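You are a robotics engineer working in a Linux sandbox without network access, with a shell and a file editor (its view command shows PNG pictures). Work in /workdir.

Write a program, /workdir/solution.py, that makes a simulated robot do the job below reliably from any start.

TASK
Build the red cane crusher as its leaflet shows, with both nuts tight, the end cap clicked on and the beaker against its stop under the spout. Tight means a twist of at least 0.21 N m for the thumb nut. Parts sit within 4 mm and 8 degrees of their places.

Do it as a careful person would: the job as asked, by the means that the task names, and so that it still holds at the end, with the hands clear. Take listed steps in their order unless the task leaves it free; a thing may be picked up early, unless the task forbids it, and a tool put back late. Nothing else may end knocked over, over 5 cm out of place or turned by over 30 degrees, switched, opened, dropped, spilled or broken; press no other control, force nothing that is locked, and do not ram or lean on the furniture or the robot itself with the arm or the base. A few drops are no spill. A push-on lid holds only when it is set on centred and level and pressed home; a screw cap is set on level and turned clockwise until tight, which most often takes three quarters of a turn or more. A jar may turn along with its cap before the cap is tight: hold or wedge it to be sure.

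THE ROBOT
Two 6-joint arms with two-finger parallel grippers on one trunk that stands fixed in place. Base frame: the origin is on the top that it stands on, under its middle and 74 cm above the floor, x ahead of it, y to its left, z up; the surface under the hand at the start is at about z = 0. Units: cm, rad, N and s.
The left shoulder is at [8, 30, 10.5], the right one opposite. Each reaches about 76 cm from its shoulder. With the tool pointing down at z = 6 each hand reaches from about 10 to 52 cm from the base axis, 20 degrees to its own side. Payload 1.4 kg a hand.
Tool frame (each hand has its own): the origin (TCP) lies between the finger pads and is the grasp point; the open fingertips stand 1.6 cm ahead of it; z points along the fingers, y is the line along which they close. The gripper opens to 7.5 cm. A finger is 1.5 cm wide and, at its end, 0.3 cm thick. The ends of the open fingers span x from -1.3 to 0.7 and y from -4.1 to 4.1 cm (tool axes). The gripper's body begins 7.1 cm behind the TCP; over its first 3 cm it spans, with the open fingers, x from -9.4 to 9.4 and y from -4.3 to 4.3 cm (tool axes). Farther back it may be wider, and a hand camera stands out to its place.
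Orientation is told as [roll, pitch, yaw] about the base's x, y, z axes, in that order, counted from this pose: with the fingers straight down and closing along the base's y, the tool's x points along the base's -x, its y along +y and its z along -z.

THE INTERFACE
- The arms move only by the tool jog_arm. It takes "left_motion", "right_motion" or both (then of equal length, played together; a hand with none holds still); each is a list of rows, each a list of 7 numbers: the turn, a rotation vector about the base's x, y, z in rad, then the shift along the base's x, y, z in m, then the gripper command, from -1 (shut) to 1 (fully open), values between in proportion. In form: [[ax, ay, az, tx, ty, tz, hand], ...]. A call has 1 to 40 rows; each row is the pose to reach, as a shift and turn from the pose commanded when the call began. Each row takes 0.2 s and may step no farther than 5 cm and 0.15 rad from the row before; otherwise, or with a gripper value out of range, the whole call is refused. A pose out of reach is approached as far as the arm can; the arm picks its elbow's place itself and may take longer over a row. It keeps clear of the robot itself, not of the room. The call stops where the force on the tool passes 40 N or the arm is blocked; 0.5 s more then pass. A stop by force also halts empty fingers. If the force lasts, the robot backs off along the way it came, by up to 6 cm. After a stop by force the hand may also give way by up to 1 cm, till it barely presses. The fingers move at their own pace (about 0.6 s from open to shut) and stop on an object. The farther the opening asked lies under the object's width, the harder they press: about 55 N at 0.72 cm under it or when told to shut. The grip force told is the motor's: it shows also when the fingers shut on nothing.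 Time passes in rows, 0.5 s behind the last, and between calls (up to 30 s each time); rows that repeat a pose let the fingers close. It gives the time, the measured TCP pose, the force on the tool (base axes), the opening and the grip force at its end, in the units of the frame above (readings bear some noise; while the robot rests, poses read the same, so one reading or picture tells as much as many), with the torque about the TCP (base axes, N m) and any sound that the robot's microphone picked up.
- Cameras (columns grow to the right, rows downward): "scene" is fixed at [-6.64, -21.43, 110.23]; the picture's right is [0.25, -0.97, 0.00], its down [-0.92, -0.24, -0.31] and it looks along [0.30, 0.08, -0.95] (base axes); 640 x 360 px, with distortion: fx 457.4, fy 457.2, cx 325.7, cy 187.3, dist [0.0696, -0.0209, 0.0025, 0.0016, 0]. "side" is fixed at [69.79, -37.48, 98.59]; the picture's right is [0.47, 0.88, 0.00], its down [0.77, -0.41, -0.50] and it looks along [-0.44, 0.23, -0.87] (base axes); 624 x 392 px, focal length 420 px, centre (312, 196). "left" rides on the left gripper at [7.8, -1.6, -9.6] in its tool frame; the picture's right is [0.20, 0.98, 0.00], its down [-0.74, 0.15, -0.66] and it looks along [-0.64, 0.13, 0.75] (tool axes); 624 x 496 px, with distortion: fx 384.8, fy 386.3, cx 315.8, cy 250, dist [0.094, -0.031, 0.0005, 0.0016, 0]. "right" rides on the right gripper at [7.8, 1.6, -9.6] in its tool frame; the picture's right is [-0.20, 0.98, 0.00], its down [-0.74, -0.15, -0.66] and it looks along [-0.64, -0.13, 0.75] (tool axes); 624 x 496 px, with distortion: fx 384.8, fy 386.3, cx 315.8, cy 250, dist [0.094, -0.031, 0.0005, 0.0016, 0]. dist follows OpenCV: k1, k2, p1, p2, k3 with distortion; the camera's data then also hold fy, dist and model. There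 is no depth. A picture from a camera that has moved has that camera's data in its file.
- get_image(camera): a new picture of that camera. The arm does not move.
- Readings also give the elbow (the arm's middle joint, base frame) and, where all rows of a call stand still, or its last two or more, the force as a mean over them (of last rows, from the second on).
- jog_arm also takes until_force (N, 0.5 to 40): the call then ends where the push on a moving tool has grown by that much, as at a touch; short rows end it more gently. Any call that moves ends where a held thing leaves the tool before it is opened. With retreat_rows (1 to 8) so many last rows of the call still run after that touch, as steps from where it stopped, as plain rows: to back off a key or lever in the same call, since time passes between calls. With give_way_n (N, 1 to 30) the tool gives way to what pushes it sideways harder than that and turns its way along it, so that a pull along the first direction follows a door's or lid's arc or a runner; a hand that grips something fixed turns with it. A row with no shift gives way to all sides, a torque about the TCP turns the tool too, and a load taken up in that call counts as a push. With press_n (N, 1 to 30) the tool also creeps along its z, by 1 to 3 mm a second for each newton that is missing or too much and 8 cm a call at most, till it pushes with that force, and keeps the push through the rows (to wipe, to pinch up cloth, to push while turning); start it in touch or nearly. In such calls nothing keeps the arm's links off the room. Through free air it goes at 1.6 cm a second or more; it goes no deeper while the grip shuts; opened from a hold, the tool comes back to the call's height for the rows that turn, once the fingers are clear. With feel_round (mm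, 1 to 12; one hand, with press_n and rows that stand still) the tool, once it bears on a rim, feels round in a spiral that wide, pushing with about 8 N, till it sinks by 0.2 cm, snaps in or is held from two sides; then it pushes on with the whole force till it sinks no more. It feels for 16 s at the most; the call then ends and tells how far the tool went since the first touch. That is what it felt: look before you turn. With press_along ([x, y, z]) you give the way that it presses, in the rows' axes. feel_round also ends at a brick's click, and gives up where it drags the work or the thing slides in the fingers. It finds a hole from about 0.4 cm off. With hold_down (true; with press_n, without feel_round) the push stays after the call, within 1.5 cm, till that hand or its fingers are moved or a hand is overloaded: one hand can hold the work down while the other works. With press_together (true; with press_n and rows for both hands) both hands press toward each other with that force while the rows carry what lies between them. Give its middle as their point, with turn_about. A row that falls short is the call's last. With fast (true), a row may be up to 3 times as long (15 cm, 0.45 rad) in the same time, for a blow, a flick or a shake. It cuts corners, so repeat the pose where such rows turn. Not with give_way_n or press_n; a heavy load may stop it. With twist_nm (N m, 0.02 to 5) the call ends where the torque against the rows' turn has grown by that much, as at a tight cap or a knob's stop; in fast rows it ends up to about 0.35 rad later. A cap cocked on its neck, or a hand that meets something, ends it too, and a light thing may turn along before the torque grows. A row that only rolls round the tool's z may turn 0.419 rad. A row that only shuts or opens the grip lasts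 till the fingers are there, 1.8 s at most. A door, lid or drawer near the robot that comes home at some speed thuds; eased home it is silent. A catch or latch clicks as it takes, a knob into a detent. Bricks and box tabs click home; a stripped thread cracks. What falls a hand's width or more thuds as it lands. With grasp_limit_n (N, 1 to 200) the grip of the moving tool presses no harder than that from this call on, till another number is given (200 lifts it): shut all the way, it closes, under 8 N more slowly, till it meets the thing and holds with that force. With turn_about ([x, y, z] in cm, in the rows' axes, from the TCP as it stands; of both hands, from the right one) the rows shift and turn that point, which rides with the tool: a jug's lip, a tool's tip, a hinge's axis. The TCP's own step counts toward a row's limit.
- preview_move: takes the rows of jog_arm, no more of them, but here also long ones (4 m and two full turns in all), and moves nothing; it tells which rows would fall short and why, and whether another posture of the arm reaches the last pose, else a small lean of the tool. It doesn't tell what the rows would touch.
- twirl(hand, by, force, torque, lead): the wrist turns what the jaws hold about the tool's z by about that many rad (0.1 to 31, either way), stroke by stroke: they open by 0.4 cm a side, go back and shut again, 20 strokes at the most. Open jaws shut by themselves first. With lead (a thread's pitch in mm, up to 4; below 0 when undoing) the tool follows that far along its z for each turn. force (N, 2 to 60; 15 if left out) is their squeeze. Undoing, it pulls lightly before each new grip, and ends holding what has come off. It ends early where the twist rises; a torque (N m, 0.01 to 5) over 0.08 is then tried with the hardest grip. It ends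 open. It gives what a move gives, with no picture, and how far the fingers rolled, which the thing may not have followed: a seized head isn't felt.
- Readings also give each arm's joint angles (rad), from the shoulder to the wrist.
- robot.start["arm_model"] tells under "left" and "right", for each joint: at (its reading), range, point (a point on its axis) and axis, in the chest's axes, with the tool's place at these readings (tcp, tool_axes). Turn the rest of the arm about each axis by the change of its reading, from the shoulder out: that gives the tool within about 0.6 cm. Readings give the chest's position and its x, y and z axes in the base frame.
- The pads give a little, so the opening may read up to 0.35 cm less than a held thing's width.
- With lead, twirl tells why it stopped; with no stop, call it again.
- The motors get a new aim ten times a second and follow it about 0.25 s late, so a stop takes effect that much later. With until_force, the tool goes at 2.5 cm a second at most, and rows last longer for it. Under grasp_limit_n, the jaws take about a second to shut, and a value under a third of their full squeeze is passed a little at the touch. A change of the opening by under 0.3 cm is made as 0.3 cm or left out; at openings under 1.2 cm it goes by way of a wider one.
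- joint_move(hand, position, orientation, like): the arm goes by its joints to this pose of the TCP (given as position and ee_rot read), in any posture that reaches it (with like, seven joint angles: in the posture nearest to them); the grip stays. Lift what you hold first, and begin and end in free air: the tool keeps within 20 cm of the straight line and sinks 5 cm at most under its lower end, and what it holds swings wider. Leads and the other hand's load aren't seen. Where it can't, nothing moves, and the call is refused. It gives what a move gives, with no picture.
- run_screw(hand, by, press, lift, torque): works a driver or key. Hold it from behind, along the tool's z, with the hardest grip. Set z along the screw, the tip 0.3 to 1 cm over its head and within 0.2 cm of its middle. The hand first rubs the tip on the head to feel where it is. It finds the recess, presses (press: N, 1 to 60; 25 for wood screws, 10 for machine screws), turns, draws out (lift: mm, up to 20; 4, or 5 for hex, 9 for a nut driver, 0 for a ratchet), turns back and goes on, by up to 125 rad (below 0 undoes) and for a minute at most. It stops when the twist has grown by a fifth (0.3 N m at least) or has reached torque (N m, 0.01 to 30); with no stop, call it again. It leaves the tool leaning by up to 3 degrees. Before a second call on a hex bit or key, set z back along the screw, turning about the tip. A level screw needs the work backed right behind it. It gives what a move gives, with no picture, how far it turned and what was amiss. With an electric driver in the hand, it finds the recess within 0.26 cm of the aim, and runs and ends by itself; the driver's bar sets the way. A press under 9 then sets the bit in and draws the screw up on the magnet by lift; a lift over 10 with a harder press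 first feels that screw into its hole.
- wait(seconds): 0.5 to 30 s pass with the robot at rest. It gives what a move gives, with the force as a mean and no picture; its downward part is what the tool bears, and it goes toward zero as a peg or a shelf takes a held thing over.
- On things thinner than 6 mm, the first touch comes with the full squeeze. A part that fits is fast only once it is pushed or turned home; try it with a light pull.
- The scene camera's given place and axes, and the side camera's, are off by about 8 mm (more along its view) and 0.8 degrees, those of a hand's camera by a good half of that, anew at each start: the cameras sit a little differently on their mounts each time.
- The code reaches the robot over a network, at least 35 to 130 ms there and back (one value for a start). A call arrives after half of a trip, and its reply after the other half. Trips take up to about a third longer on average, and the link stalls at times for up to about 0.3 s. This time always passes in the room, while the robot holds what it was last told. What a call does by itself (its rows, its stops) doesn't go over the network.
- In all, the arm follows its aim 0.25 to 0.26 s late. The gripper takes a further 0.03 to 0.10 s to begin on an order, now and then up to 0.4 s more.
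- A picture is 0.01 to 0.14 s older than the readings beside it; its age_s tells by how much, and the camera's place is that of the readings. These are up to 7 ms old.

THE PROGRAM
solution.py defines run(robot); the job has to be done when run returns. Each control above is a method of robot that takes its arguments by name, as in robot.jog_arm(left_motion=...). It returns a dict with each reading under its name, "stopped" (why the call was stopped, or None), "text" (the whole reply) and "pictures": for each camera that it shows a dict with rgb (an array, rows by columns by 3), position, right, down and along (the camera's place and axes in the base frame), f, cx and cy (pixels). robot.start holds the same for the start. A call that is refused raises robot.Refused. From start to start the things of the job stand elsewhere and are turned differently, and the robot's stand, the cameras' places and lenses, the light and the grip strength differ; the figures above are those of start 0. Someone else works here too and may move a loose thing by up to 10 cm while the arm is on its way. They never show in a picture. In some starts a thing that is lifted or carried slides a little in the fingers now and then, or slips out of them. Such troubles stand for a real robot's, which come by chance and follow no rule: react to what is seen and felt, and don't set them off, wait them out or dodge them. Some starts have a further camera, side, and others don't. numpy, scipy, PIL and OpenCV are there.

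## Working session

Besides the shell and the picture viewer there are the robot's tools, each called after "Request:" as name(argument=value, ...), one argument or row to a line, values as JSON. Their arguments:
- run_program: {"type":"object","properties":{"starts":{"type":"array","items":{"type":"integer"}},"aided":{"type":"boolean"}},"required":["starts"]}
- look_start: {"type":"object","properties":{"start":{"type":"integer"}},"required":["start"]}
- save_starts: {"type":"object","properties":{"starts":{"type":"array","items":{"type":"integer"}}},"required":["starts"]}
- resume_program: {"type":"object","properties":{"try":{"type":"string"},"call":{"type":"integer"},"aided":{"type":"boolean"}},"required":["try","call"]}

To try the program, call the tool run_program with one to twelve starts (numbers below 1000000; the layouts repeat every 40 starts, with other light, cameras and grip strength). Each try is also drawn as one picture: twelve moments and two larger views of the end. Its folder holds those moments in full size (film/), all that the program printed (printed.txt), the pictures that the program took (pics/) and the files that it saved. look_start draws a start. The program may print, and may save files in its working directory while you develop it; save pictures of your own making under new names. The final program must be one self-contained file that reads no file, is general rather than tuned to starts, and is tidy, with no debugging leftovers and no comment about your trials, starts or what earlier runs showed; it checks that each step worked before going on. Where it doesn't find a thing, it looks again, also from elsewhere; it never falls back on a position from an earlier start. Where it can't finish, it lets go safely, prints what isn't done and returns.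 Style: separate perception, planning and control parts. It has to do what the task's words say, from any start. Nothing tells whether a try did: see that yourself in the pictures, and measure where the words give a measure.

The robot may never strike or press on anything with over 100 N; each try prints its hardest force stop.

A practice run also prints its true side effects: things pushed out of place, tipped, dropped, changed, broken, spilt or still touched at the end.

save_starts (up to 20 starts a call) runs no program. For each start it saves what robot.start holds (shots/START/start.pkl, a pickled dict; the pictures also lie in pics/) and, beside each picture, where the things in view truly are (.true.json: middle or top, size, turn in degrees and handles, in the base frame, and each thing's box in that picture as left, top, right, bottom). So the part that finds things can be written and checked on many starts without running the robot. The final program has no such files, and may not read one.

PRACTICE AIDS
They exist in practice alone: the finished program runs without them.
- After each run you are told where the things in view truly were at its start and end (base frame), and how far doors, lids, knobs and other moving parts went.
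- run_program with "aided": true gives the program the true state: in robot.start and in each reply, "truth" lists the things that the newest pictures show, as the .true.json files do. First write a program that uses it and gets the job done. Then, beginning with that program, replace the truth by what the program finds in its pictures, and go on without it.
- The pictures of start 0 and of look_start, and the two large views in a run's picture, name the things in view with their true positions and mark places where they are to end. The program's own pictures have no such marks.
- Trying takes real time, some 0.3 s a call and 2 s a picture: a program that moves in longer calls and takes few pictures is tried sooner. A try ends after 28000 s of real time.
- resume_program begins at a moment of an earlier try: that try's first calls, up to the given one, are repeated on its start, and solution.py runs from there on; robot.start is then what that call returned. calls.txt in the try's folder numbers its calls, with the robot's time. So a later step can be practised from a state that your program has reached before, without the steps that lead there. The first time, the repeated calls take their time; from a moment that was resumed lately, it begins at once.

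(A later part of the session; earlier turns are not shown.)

```bash
cd /workdir; ls; wc -l src/*.py
```

```text
__pycache__
bak
build
dev
keep.sh
lg.sh
mk.sh
mont.py
pics
runs
shots
solution.py
src
start0
tmp
   202 src/a_geom.py
   155 src/b_arm.py
   237 src/c_shape.py
   289 src/d_sight.py
   147 src/e_calib.py
   412 src/f_find.py
   200 src/h_path.py
   206 src/h_plan.py
   119 src/i_drive.py
   118 src/j_hands.py
   128 src/j_scout.py
   335 src/k_work.py
  2548 total
```

```bash
cd /workdir; cat src/f_find.py
```

```text
# ======================================================================================================================
# Perception: finding things on the table
# ======================================================================================================================

TINTS = ("red", "brass", "grey", "black", "odd", "pale", "ribbed", "plumb")


def ramp(values, low, high):
    return np.clip((values - low) / (high - low), 0, 1)


def disc(radius):
    return cv2.getStructuringElement(cv2.MORPH_ELLIPSE, (2 * int(round(radius)) + 1,) * 2)


class Chart:
    """A grid over a part of the table."""

    def __init__(self, xs, ys, pitch):
        self.low, self.pitch = np.array([xs[0], ys[0]], float), pitch
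        axes = [np.arange(*span, pitch) for span in (xs, ys)]
        self.places = lattice(*axes).reshape(len(axes[0]), -1, 2)

    def points(self, z):
        return np.dstack([self.places, np.full(self.places.shape[:2], z)])

    def read(self, values, points):
        cells = (np.reshape(points, (-1, np.shape(points)[-1]))[:, :2] - self.low) / self.pitch
        return ndimage.map_coordinates(values, cells.T, order=1, mode="nearest").reshape(np.shape(points)[:-1])

    def peaks(self, values, least, apart):
        """Places and values of the peaks, the highest first."""
        top = (values >= cv2.dilate(values, disc(apart / self.pitch))) & (values > least)
        order = np.argsort(-values[top])
        return list(zip(self.places[top][order], values[top][order]))


def wood_hues(pictures):
    """For each hand, the warmth and the reddishness of the table's wood in its pictures."""
    points, found = Chart((10, 44), (-50, 60), 1.5).points(0.5).reshape(-1, 3), {}
    for picture in pictures:
        pixels = picture.project(points[picture.shows(points)])[0]
        if len(pixels):
            found.setdefault(picture.hand, []).append(sample(picture.hues(), pixels[None])[0, :, :2])
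    return tuple(tuple(np.median(np.concatenate(found.get(hand) or found[OTHER[hand]]), 0)) for hand in HANDS)


@functools.lru_cache(14)
def tints_of(picture, wood):
    """How much (0 to 255) each pixel has of each of the tints, and last whether it is clear of the robot."""
    warmth, red, light = cv2.split(picture.hues() - np.float32([*wood[HANDS.index(picture.hand)], 0]))
    small = np.clip(cv2.resize(light, None, fx=0.25, fy=0.25) * 45, 0, 255).astype(np.uint8)
    shade = cv2.resize(cv2.medianBlur(small, 31), tuple(picture.size)) / np.float32(45) - light
    ridges = picture.ridges()[BORDER:-BORDER, BORDER:-BORDER]
    down = -picture.frame.world()[2, :3]
    away = (np.dstack(np.meshgrid(*map(np.arange, picture.size))) - picture.centre) * down[2] - picture.focal * down[:2]
    angle = 2 * np.arctan2(away[..., 1], away[..., 0], dtype=np.float32)
    plumb = cv2.dilate(-ridges[..., 0] * np.cos(angle) - ridges[..., 1] * np.sin(angle), disc(2))
    ribs = cv2.magnitude(*cv2.split(cv2.blur(ridges, (17, 17))))
    tints = [ramp(red, 0.17, 0.32), ramp(-red, 0.07, 0.22), ramp(-warmth, 0.17, 0.33),
             ramp(shade, 0.1, 0.45) * ramp(-warmth, 0.05, 0.22), ramp(cv2.magnitude(warmth, 1.5 * red), 0.18, 0.3),
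             ramp(-warmth, -0.12, 0.18), ramp(ribs, 0.25, 0.5), ramp(plumb, 0.3, 0.9), np.ones_like(red)]
    clear = picture.clear_of_robot()
    return np.array([(tint * clear).astype(np.uint8) for tint in tints])


def cover(kind, wood, at, picture, reach=0, step=2):
    """For each shift in a picture, by how much a part's silhouette takes in more of its tint than the ring round it
    does, weighed like an edge of the ring's length."""
    hulls = [picture.project(carry(at, corners))[0] / step for corners in kind.hulls]
    low = np.concatenate(hulls).min(0) - 8 / step
    size = np.minimum(np.concatenate(hulls).max(0) + 8 / step - low, 400).astype(int) + 1
    inside = np.zeros(size[::-1], np.uint8)
    for pixels in hulls:
        cv2.fillConvexPoly(inside, cv2.convexHull(np.int32(8 * (pixels - low))), 1, shift=3)
    ring = cv2.dilate(inside, disc(6 / step)) - cv2.dilate(inside, disc(1 / step))
    *tints, clear = (cv2.warpAffine(tints_of(picture, wood)[k], np.c_[np.eye(2) / step, reach - low], size + 2 * reach)
                     for k in [TINTS.index(tint) for tint in kind.tints[:2]] + [-1])
    (own, area), (near, rim) = ([cv2.matchTemplate(layer, zone, cv2.TM_CCORR) / 255 for layer in (np.max(tints, 0), clear)]
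                                for zone in (inside, ring))
    return (own / (area + 5) - near / (rim + 5)) * rim * np.float32(step ** 2 / 25)


def overview(pictures, wood, chart, levels, screens=(), aside=0.0):
    """The mean tints that the pictures show at the chart's points on each level, and how well these are seen. With
    `aside`, a tint has to show so far to the left and to the right of a point."""
    points = np.array([chart.points(z) for z in levels])
    sums = np.zeros(points.shape[:-1] + (len(TINTS) + 1,), np.float32)
    for picture in pictures:
        near = dot(unit(points - picture.eye()), picture.frame.world()[:3, 2]) > 0.65
        rays = points[near] - picture.eye()
        pixels = picture.project([points[near] + step * unit(np.cross(rays, Z)) for step in {-aside, aside}])[0]
        weights = np.all((pixels > 2) & (pixels < picture.size - 3), (0, 2)) * np.minimum(1, 34 / norm(rays)) ** 2.5
        weights *= ramp(-unit(rays)[:, 2], 0.2, 0.6)
        weights[weights > 0] *= unhidden(points[near][weights > 0], picture.eye(), screens)
        columns, rows = np.clip(np.round(pixels).astype(int), 0, picture.size - 1).T
        sums[near] += tints_of(picture, wood)[:, rows, columns].min(-1).T * (weights[:, None] / 255)
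    return dict(zip(TINTS, np.moveaxis(sums[..., :-1] / (sums[..., -1:] + 0.03), -1, 0))), sums[..., -1]


def find_rectangle(chart, values, half, angles, xs, ys, band=2.0):
    """The best fit, and its pose, of a rectangle whose values are higher than those round it, with its middle within
    the given spans."""
    count = int((np.hypot(*half) + band) / chart.pitch)
    offsets, best = lattice(*[np.arange(-count, count + 1) * chart.pitch] * 2), (-1.0, None)
    allowed = np.all((chart.places > (xs[0], ys[0])) & (chart.places < (xs[1], ys[1])), -1)
    for angle in angles:
        beyond = (np.abs(offsets @ rot_about(Z, angle)[:2, :2]) - half).max(1).reshape(2 * count + 1, -1)
        inside, rim = (beyond < 0) & (beyond > -2 * band), (beyond > 0) & (beyond < band)
        kernel = (inside / inside.sum() - rim / rim.sum()).astype(np.float32)
        fit = cv2.filter2D(values, -1, kernel, borderType=cv2.BORDER_REPLICATE)[allowed]
        if fit.max() > best[0]:
            best = fit.max(), pose((*chart.places[allowed][fit.argmax()], 0)) @ spin(angle)
    return best


def find_tray(pictures):
    """The pose of the base's red tray on the table, roughly and but for half a turn."""
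    chart = Chart((6, 52), (-36, 46), 0.5)
    tints, seen = overview(pictures, wood_hues(pictures), chart, [8.3])
    redness = (tints["red"][0] - 0.3) * ramp(seen[0], 0, 0.3)
    fit, at = find_rectangle(chart, redness, (10.5, 4.5), np.arange(0, 180, 3) * DEG, (10, 46), (-32, 42), 2.5)
    if fit < 0.15:
        raise Trouble("the crusher's base is not to be seen")
    return at


def find_base(pictures):
    """The base's pose, as far as roughly calibrated pictures tell it."""
    tray = find_tray(pictures)

    def turned(angle):
        return Frame(tray @ spin(angle) @ pose((0, -3.2, 0)), doubt(DEG, 1.0))

    def fit(frame):
        found = [Outline(picture, BASE.shape, frame).scores(20) for picture in best]
        return sum(scores.max() for scores, _ in found) / (1 + sum(weight for _, weight in found))

    best = sorted(pictures, key=lambda picture: -Outline(picture, BASE.shape, turned(0)).share)[:6]
    angle = max(np.add.outer((0, 180), np.arange(-8, 9, 2)).ravel() * DEG, key=lambda a: fit(turned(a)))
    frame = max((turned(angle + more * DEG) for more in (-1, 0, 1)), key=fit)
    if fit(frame) < 0.25:
        raise Trouble("the crusher's base is not to be seen")
    return frame.at


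@dataclass(eq=False)
class Part:
    kind: Kind
    frame: Frame
    seat: Seat = None

    def solids(self):
        return [solid.moved(self.frame.world()) for solid in self.kind.shape.rough]

    def screens(self):
        """Its solids that surely hide what lies behind them."""
        at = self.frame.world()
        return [solid.moved(at) for solid in self.kind.shape.fine if solid.half.max() > 0.5 and solid.half.min() > 0.2]

    def middle(self):
        return carry(self.frame.world(), self.kind.shape.middle)


@dataclass(eq=False)
class Scene:
    """What stands on the table. `boards` and `stands` hold shapes with their frames."""
    base: Part = None
    wood: tuple = None
    boards: list = field(default_factory=list)
    stands: list = field(default_factory=list)
    clutter: list = field(default_factory=list)
    parts: list = field(default_factory=list)

    def things(self, without):
        return [part for part in [self.base] + self.parts if part and part not in without]

    def fixtures(self):
        return self.clutter + [s.moved(frame.at) for shape, frame in self.boards + self.stands for s in shape.rough]

    def solids(self, without=()):
        return self.fixtures() + [s for part in self.things(without) for s in part.solids()]

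    def screens(self, without=()):
        """The solids that surely hide what lies behind them."""
        return ([s.moved(frame.at) for shape, frame in self.stands for s in shape.rough[:1] + shape.rough[2:]]
                + [s for part in self.things(without) for s in part.screens()])

    def fitted(self, seat):
        return next((part for part in self.parts if part.seat is seat), None)

    def missing(self):
        return [kind for kind, count in COUNTS.items() if sum(part.kind is kind for part in self.parts) < count]

    def floors(self, below):
        """The boxes, lower than a height, on whose tops parts may lie."""
        boxes = [solid.moved(frame.at) for shape, frame in self.boards for solid in shape.rough if not solid.round]
        boxes += [shape.rough[1].moved(frame.at) for shape, frame in self.stands] + self.base.solids()[:3:2]
        boxes += [part.solids()[0] for part in self.parts if part.kind is PLATE]
        return [box for box in boxes if box.at[2, 3] + box.half[2] < below]

    def ground(self, points, below=2.5):
        """The heights of the surfaces under points."""
        heights = np.zeros(np.shape(points)[:-1])
        for box in self.floors(below):
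            over = np.all(np.abs(carry(inverse(box.at), points)[..., :2]) < box.half[:2], -1)
            heights = np.maximum(heights, over * (box.at[2, 3] + box.half[2]))
        return heights

    def levels(self, point, within, below=2.5):
        """The heights of the surfaces near a point."""
        around = heading(np.arange(24) * np.pi / 12) * np.linspace(0, within, 5)[:, None, None]
        return np.unique(self.ground(point + around.reshape(-1, 3), below).round(2))


def grounded(scene, kind, at):
    """A part's pose, set on the level under it if it nearly stands there."""
    if abs(at[2, 2]) > np.cos(4.5 * DEG):
        at = turn_about(carry(at, kind.shape.middle), rot_onto(at[:3, 2], np.sign(at[2, 2]) * Z)) @ at
    corners = carry(at, kind.corners)
    lowest = corners[corners[:, 2] < corners[:, 2].min() + 0.05].mean(0)
    gap = min(corners[:, 2].min() - scene.levels(lowest, 6.0 if kind is PLATE else 1.5, lowest[2] + 0.5), key=abs)
    return shifted(at, -gap * Z) if abs(gap) < 0.35 else at


def best_views(pictures, point, size, count, screens):
    """The pictures that show a place best."""
    probes = point + size * np.r_[np.eye(3)[:2], -np.eye(3)[:2], [0 * Z]]

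    def merit(picture):
        seen = picture.shows(probes)
        seen[seen] = unhidden(probes[seen], picture.eye(), screens)
        return seen.mean() ** 2 / norm(picture.eye() - point) * min(1.0, 0.3 + unit(picture.eye() - point)[2])

    merits = {picture: merit(picture) for picture in pictures if picture.faces(point, size)}
    return [picture for picture in sorted(merits, key=merits.get, reverse=True) if merits[picture] > 0.003][:count]


def find_fixtures(scene, pictures):
    """Adds the two boards, the three leaflet stands and other large things to the scene."""
    y = scene.base.frame.at[1, 3]
    chart, screens = Chart((-6, 72), (y - 85, y + 95), 0.5), scene.screens()
    tints, seen = overview(pictures, scene.wood, chart, [0.0, BOARD_TOP], screens)

    def placed(shape, starts, span):
        views = best_views(pictures, carry(starts[0], shape.middle), 12, 10, ())
        shifts = lattice(*[np.arange(-half, half + 0.1, 0.15) for half in span], [0])
        at = max((seek(shape, start @ spin(turn), views[:6], shifts, screens) for start in starts
                  for turn in np.arange(-3, 3.1) * DEG), key=lambda found: found[0])[1]
        at = max((seek(shape, at @ spin(turn), views, shifts[norm(shifts) < 1], screens)
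                  for turn in np.arange(-1, 1.1, 0.5) * DEG), key=lambda found: found[0])[1]
        return refine(shape, at, views, screens, doubt([1e-4, 1e-4, 0.03], [1, 1, 0.01]), (3, 3, 3, 2.5, 2))[1:]

    pale = np.minimum(tints["pale"][1], 0.6) * (1 - tints["red"][1]) + 0.5 * tints["red"][1]
    for side, shape in BOARDS.items():
        spans = [(y + middle * side - 3.5, y + middle * side + 3.5) for middle in (31, 25, 37)]
        starts = [find_rectangle(chart, pale, (14, 14), np.arange(-21, 22, 1.5) * DEG, (16, 38), ys)[1] for ys in spans]
        fit, frame = placed(shape, starts, (1, 1))
        if fit > 0.3:
            scene.boards.append((shape, frame))
    odd, grey = (cv2.morphologyEx(tints[tint][0], cv2.MORPH_OPEN, disc(1.5 / chart.pitch)) for tint in ("odd", "grey"))
    wall = np.maximum.accumulate(grey * (chart.places[..., 0] > 42), 0)
    for turn, middle, inner in ((0, y + 9, y + 9), (np.pi, y + 56, y + 48), (np.pi, y - 38, y - 32)):
        at = find_rectangle(chart, wall, (4, 11), np.arange(-12, 13) * DEG, (46, 60), (inner - 1, inner + 1), 1.5)[1]
        at = at @ pose((-4, middle - inner, 0))
        fit, frame = 0.0, None
        for back in (0, 3, -3, 6):
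            if fit < 0.42:
                starts = [at @ pose((back + (17.2 if turn else 0), along, 0)) @ spin(turn) for along in (0, -4, 4)]
                fit, frame = max(placed(STAND, starts, (1.5, 2.2)), (fit, frame), key=lambda found: found[0])
        scene.stands.append((STAND, frame))
        if fit < 0.3:
            scene.clutter.append(block((-0.5, 18), (-27, 27), (0, 27)).moved(at))
    known = scene.solids() + TRUNK
    far = (np.abs(chart.places[..., 1] - y) > 50) & (seen[0] > 0.1)
    far &= np.min([solid.distance(chart.points(0.1)) for solid in known], 0) > 2
    large = cv2.morphologyEx(np.uint8((odd > 0.6) & far & (chart.places[..., 0] < 44)), cv2.MORPH_OPEN, disc(8))
    for outline in cv2.findContours(large, cv2.RETR_EXTERNAL, cv2.CHAIN_APPROX_SIMPLE)[0]:
        centre, size, angle = cv2.minAreaRect(np.float32(outline[:, 0, ::-1] * chart.pitch + chart.low))
        at = pose((*centre, 0)) @ spin(angle * DEG)
        scene.clutter += [Solid(at, np.r_[np.array(size) / 2 + rim, top], False) for rim, top in ((0, 9), (3, 1.5))]


def guesses(scene, kind, spot, upright):
    """Poses in which a kind may lie at a spot, each with the shifts over which to seek it."""
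    below = spot[2] + 0.3 if kind.shape.size < 3 else 2.5
    for tilt in kind.rests:
        flat = tilt % 180 == 0
        if upright == (flat and kind.fold != 1):
            axes = rot_about(X, tilt * DEG)
            extent = norm(((kind.corners - kind.shape.middle) @ axes.T)[:, :2]).max()
            span = 1.0 if extent < 1.8 else 1.6 if extent < 3.9 else 4.5
            steps = np.arange(-span, span + 0.01, 0.1 if span < 1.5 else 0.16)
            shifts = lattice(steps, steps, [0] if upright else scene.levels(spot, extent, below))
            if upright:
                shifts[:, 2] = scene.ground(spot + shifts, below)
            level = shifts[:, 2].mean()
            count = 1 if upright else int(9 * extent ** 0.85 * (1 if flat else min(1, abs(tilt) / 60)))
            for angle, own in lattice(np.arange(count) * 2 * np.pi / count, np.arange(3 if kind.fold > 1 else 1)):
                turned = rot_about(Z, angle) @ axes @ rot_about(Z, own * 10 * DEG)
                yield tilt, kind.resting(turned, spot, level), shifts - level * Z


def polish(shape, at, pictures, screens, bonus):
    """A better pose near a rough one, sought by turning the shape about one axis after the other."""
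    shifts, step = lattice(*[np.arange(-0.6, 0.61, 0.1)] * 3), min(0.7 / shape.size, 0.2)
    for axis, turns in ((Z, (-1, 0, 1)), (None, (-2, -1, 0, 1, 2)), (Z, (-0.5, 0, 0.5))):
        axis = unit(np.cross(Z, at[:3, 2] + 0.01 * X)) if axis is None else axis
        turned = [turn_about(carry(at, shape.middle), rot(axis * turn * step)) @ at for turn in turns]
        at = max((seek(shape, each, pictures, shifts, screens, bonus) for each in turned), key=lambda f: f[0])[1]
    return at


@dataclass
class Match:
    """A part that may lie somewhere: the evidence for it, and how well it agrees with the pictures."""
    evidence: float = -np.inf
    fit: float = 0.0
    part: Part = None


def identify(scene, pictures, spot, kinds, upright):
    """The best match of the kinds, upright or else, with what lies at a spot."""
    screens, best = [solid for solid in scene.screens() if solid.distance(spot) < 22], Match()
    views = best_views(pictures, spot, 2.0, 5, screens)
    bonuses = {kind: functools.partial(cover, kind, scene.wood) for kind in kinds}
    tried = [(*seek(kind.shape, at, views[:3 if kind.shape.size < 3 else 2], shifts, screens, bonuses[kind]), kind, tilt)
             for kind in kinds if len(views) > 1 for tilt, at, shifts in guesses(scene, kind, spot, upright)]
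    chosen = []
    for _, at, kind, tilt in sorted(tried, key=lambda entry: -entry[0]):
        if len(chosen) < (3 if upright else 5) and chosen.count((kind, tilt)) < 2:
            chosen.append((kind, tilt))
            if not upright:
                at = polish(kind.shape, at, views[:3], screens, bonuses[kind])
            cov = doubt(3 * DEG, [0.4, 0.4, 0.1]) if upright else doubt(6 * DEG, 0.4)
            weight, fit, frame = refine(kind.shape, at, views, screens, cov, (3, 3, 2.5, 2))
            tinted = sum(bonuses[kind](frame.at, picture, 1).max() for picture in views)
            evidence = (fit - 0.4) * weight + 0.7 * tinted
            if evidence > best.evidence:
                best = Match(evidence, fit + 0.7 * tinted / (weight + 20), Part(kind, frame))
    return best


def spots_in(scene, pictures, xs, ys, on_crusher=False):
    """Places that have a part's tint, the clearest first, as (tint, point)."""
    chart, spots = Chart(xs, ys, 0.4), []
    levels = np.array((0.9, 2.3, 3.6, 6.0, 8.8) + (17.9,) * on_crusher)
    tints, seen = overview(pictures, scene.wood, chart, levels, scene.screens(scene.parts))
    tints["tall"] = np.maximum(tints["grey"], tints["black"])[2:5].prod(0, keepdims=True).repeat(len(levels), 0) ** 0.4
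    solids = [s for s in scene.solids(scene.parts) + TRUNK[:-1] if s.at[2, 3] + s.half[2] > 2.3]
    walls = [(inverse(frame.at), abs(yaw_of(frame.at)) < 1) for _, frame in scene.stands]

    def open_at(points, under):
        free = np.min([solid.distance(points) for solid in solids], 0) > 0.6
        for wall, facing in walls:
            local = carry(wall, points)
            free &= (np.abs(local[..., 1]) > 22) | (local[..., 0] < 0 if facing else local[..., 0] > 18 - under)
        return free

    def standing_out(values, blur):
        values = cv2.GaussianBlur(values, (0, 0), blur / chart.pitch)
        return values - 0.9 * cv2.morphologyEx(values, cv2.MORPH_OPEN, disc(min(5 * blur, 7.0) / chart.pitch))

    searches = [("brass", (0, 1), 0.1, 0.5), ("black", (0, 1), 0.15, 0.7), ("red", (1,), 0.25, 2.0),
                ("tall", (3,), 0.2, 0.6), ("grey", (1, 2), 0.18, 0.9), ("busy", (2,), 0.2, 1.0)]
    searches += [(tint, (k,), 0.25, 0.5) for tint in ("brass", "black") for k in (4, 5)] * on_crusher
    for tint, picked, least, blur in searches:
        maps = np.array([standing_out(tints[tint][k] * ramp(seen[k], 0, 0.8), blur) for k in picked])
        for place, value in chart.peaks(maps.max(0), least, 3 * blur):
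            point = np.r_[place, levels[picked[np.argmax([chart.read(values, place) for values in maps])]]]
            if open_at(point, 0 if tint == "grey" else 11) and point[2] - scene.ground(point, point[2]) < 6.1:
                if tint == "red":
                    zone = [(middle - 8, middle + 8) for middle in place]
                    point[:2] = find_rectangle(chart, maps[0], (10, 3), np.arange(0, 180, 10) * DEG, *zone)[1][:2, 3]
                by_foot = tint != "brass" and min(solid.distance(point * [1, 1, 0]) for solid in FOOT_PLATES) < 2
                spots.append((value * (0.5 if tint == "busy" else 1) * (0.3 if by_foot else 1), tint, point))
    return [spot[1:] for spot in sorted(spots, key=lambda spot: -spot[0])]


def kinds_at(scene, tint, spot):
    """The missing kinds that may lie at a spot which no known part takes up."""
    if any(solid.distance(spot) < 0.9 for part in scene.parts for solid in part.solids()):
        return []
    return [kind for kind in scene.missing() if tint in kind.tints]


def has_room(scene, part):
    """Whether such a part is missing, and no known one lies where it does."""
    return part.kind in scene.missing() and all(solid.distance(part.middle()) > 0.5
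                                                for other in scene.parts for solid in other.solids())


def accept(scene, match, fit, evidence):
    """Adds a match's part to the scene if it is good enough and has room there."""
    part = match.part
    if match.fit > fit and match.evidence > evidence and has_room(scene, part):
        part.frame = Frame(grounded(scene, part.kind, part.frame.at), doubt(3 * DEG, 0.2))
        scene.parts.append(part)
        log("ok", part.kind.name, part.middle(), round(match.evidence), match.fit, round(np.arccos(0.999999 * part.frame.at[2, 2]) / DEG))
        return True
    return False



def find_plain_parts(scene, pictures, xs, ys, on_crusher=False):
    """Adds the missing parts that pictures of a zone show beyond doubt. Returns the spots at which others may lie."""
    spots = spots_in(scene, pictures, xs, ys, on_crusher)
    for tint, spot in spots[:80]:
        if tint != "busy" and kinds_at(scene, tint, spot):
            accept(scene, identify(scene, pictures, spot, kinds_at(scene, tint, spot), tint != "red"), 0.72, 70)
    return spots
```

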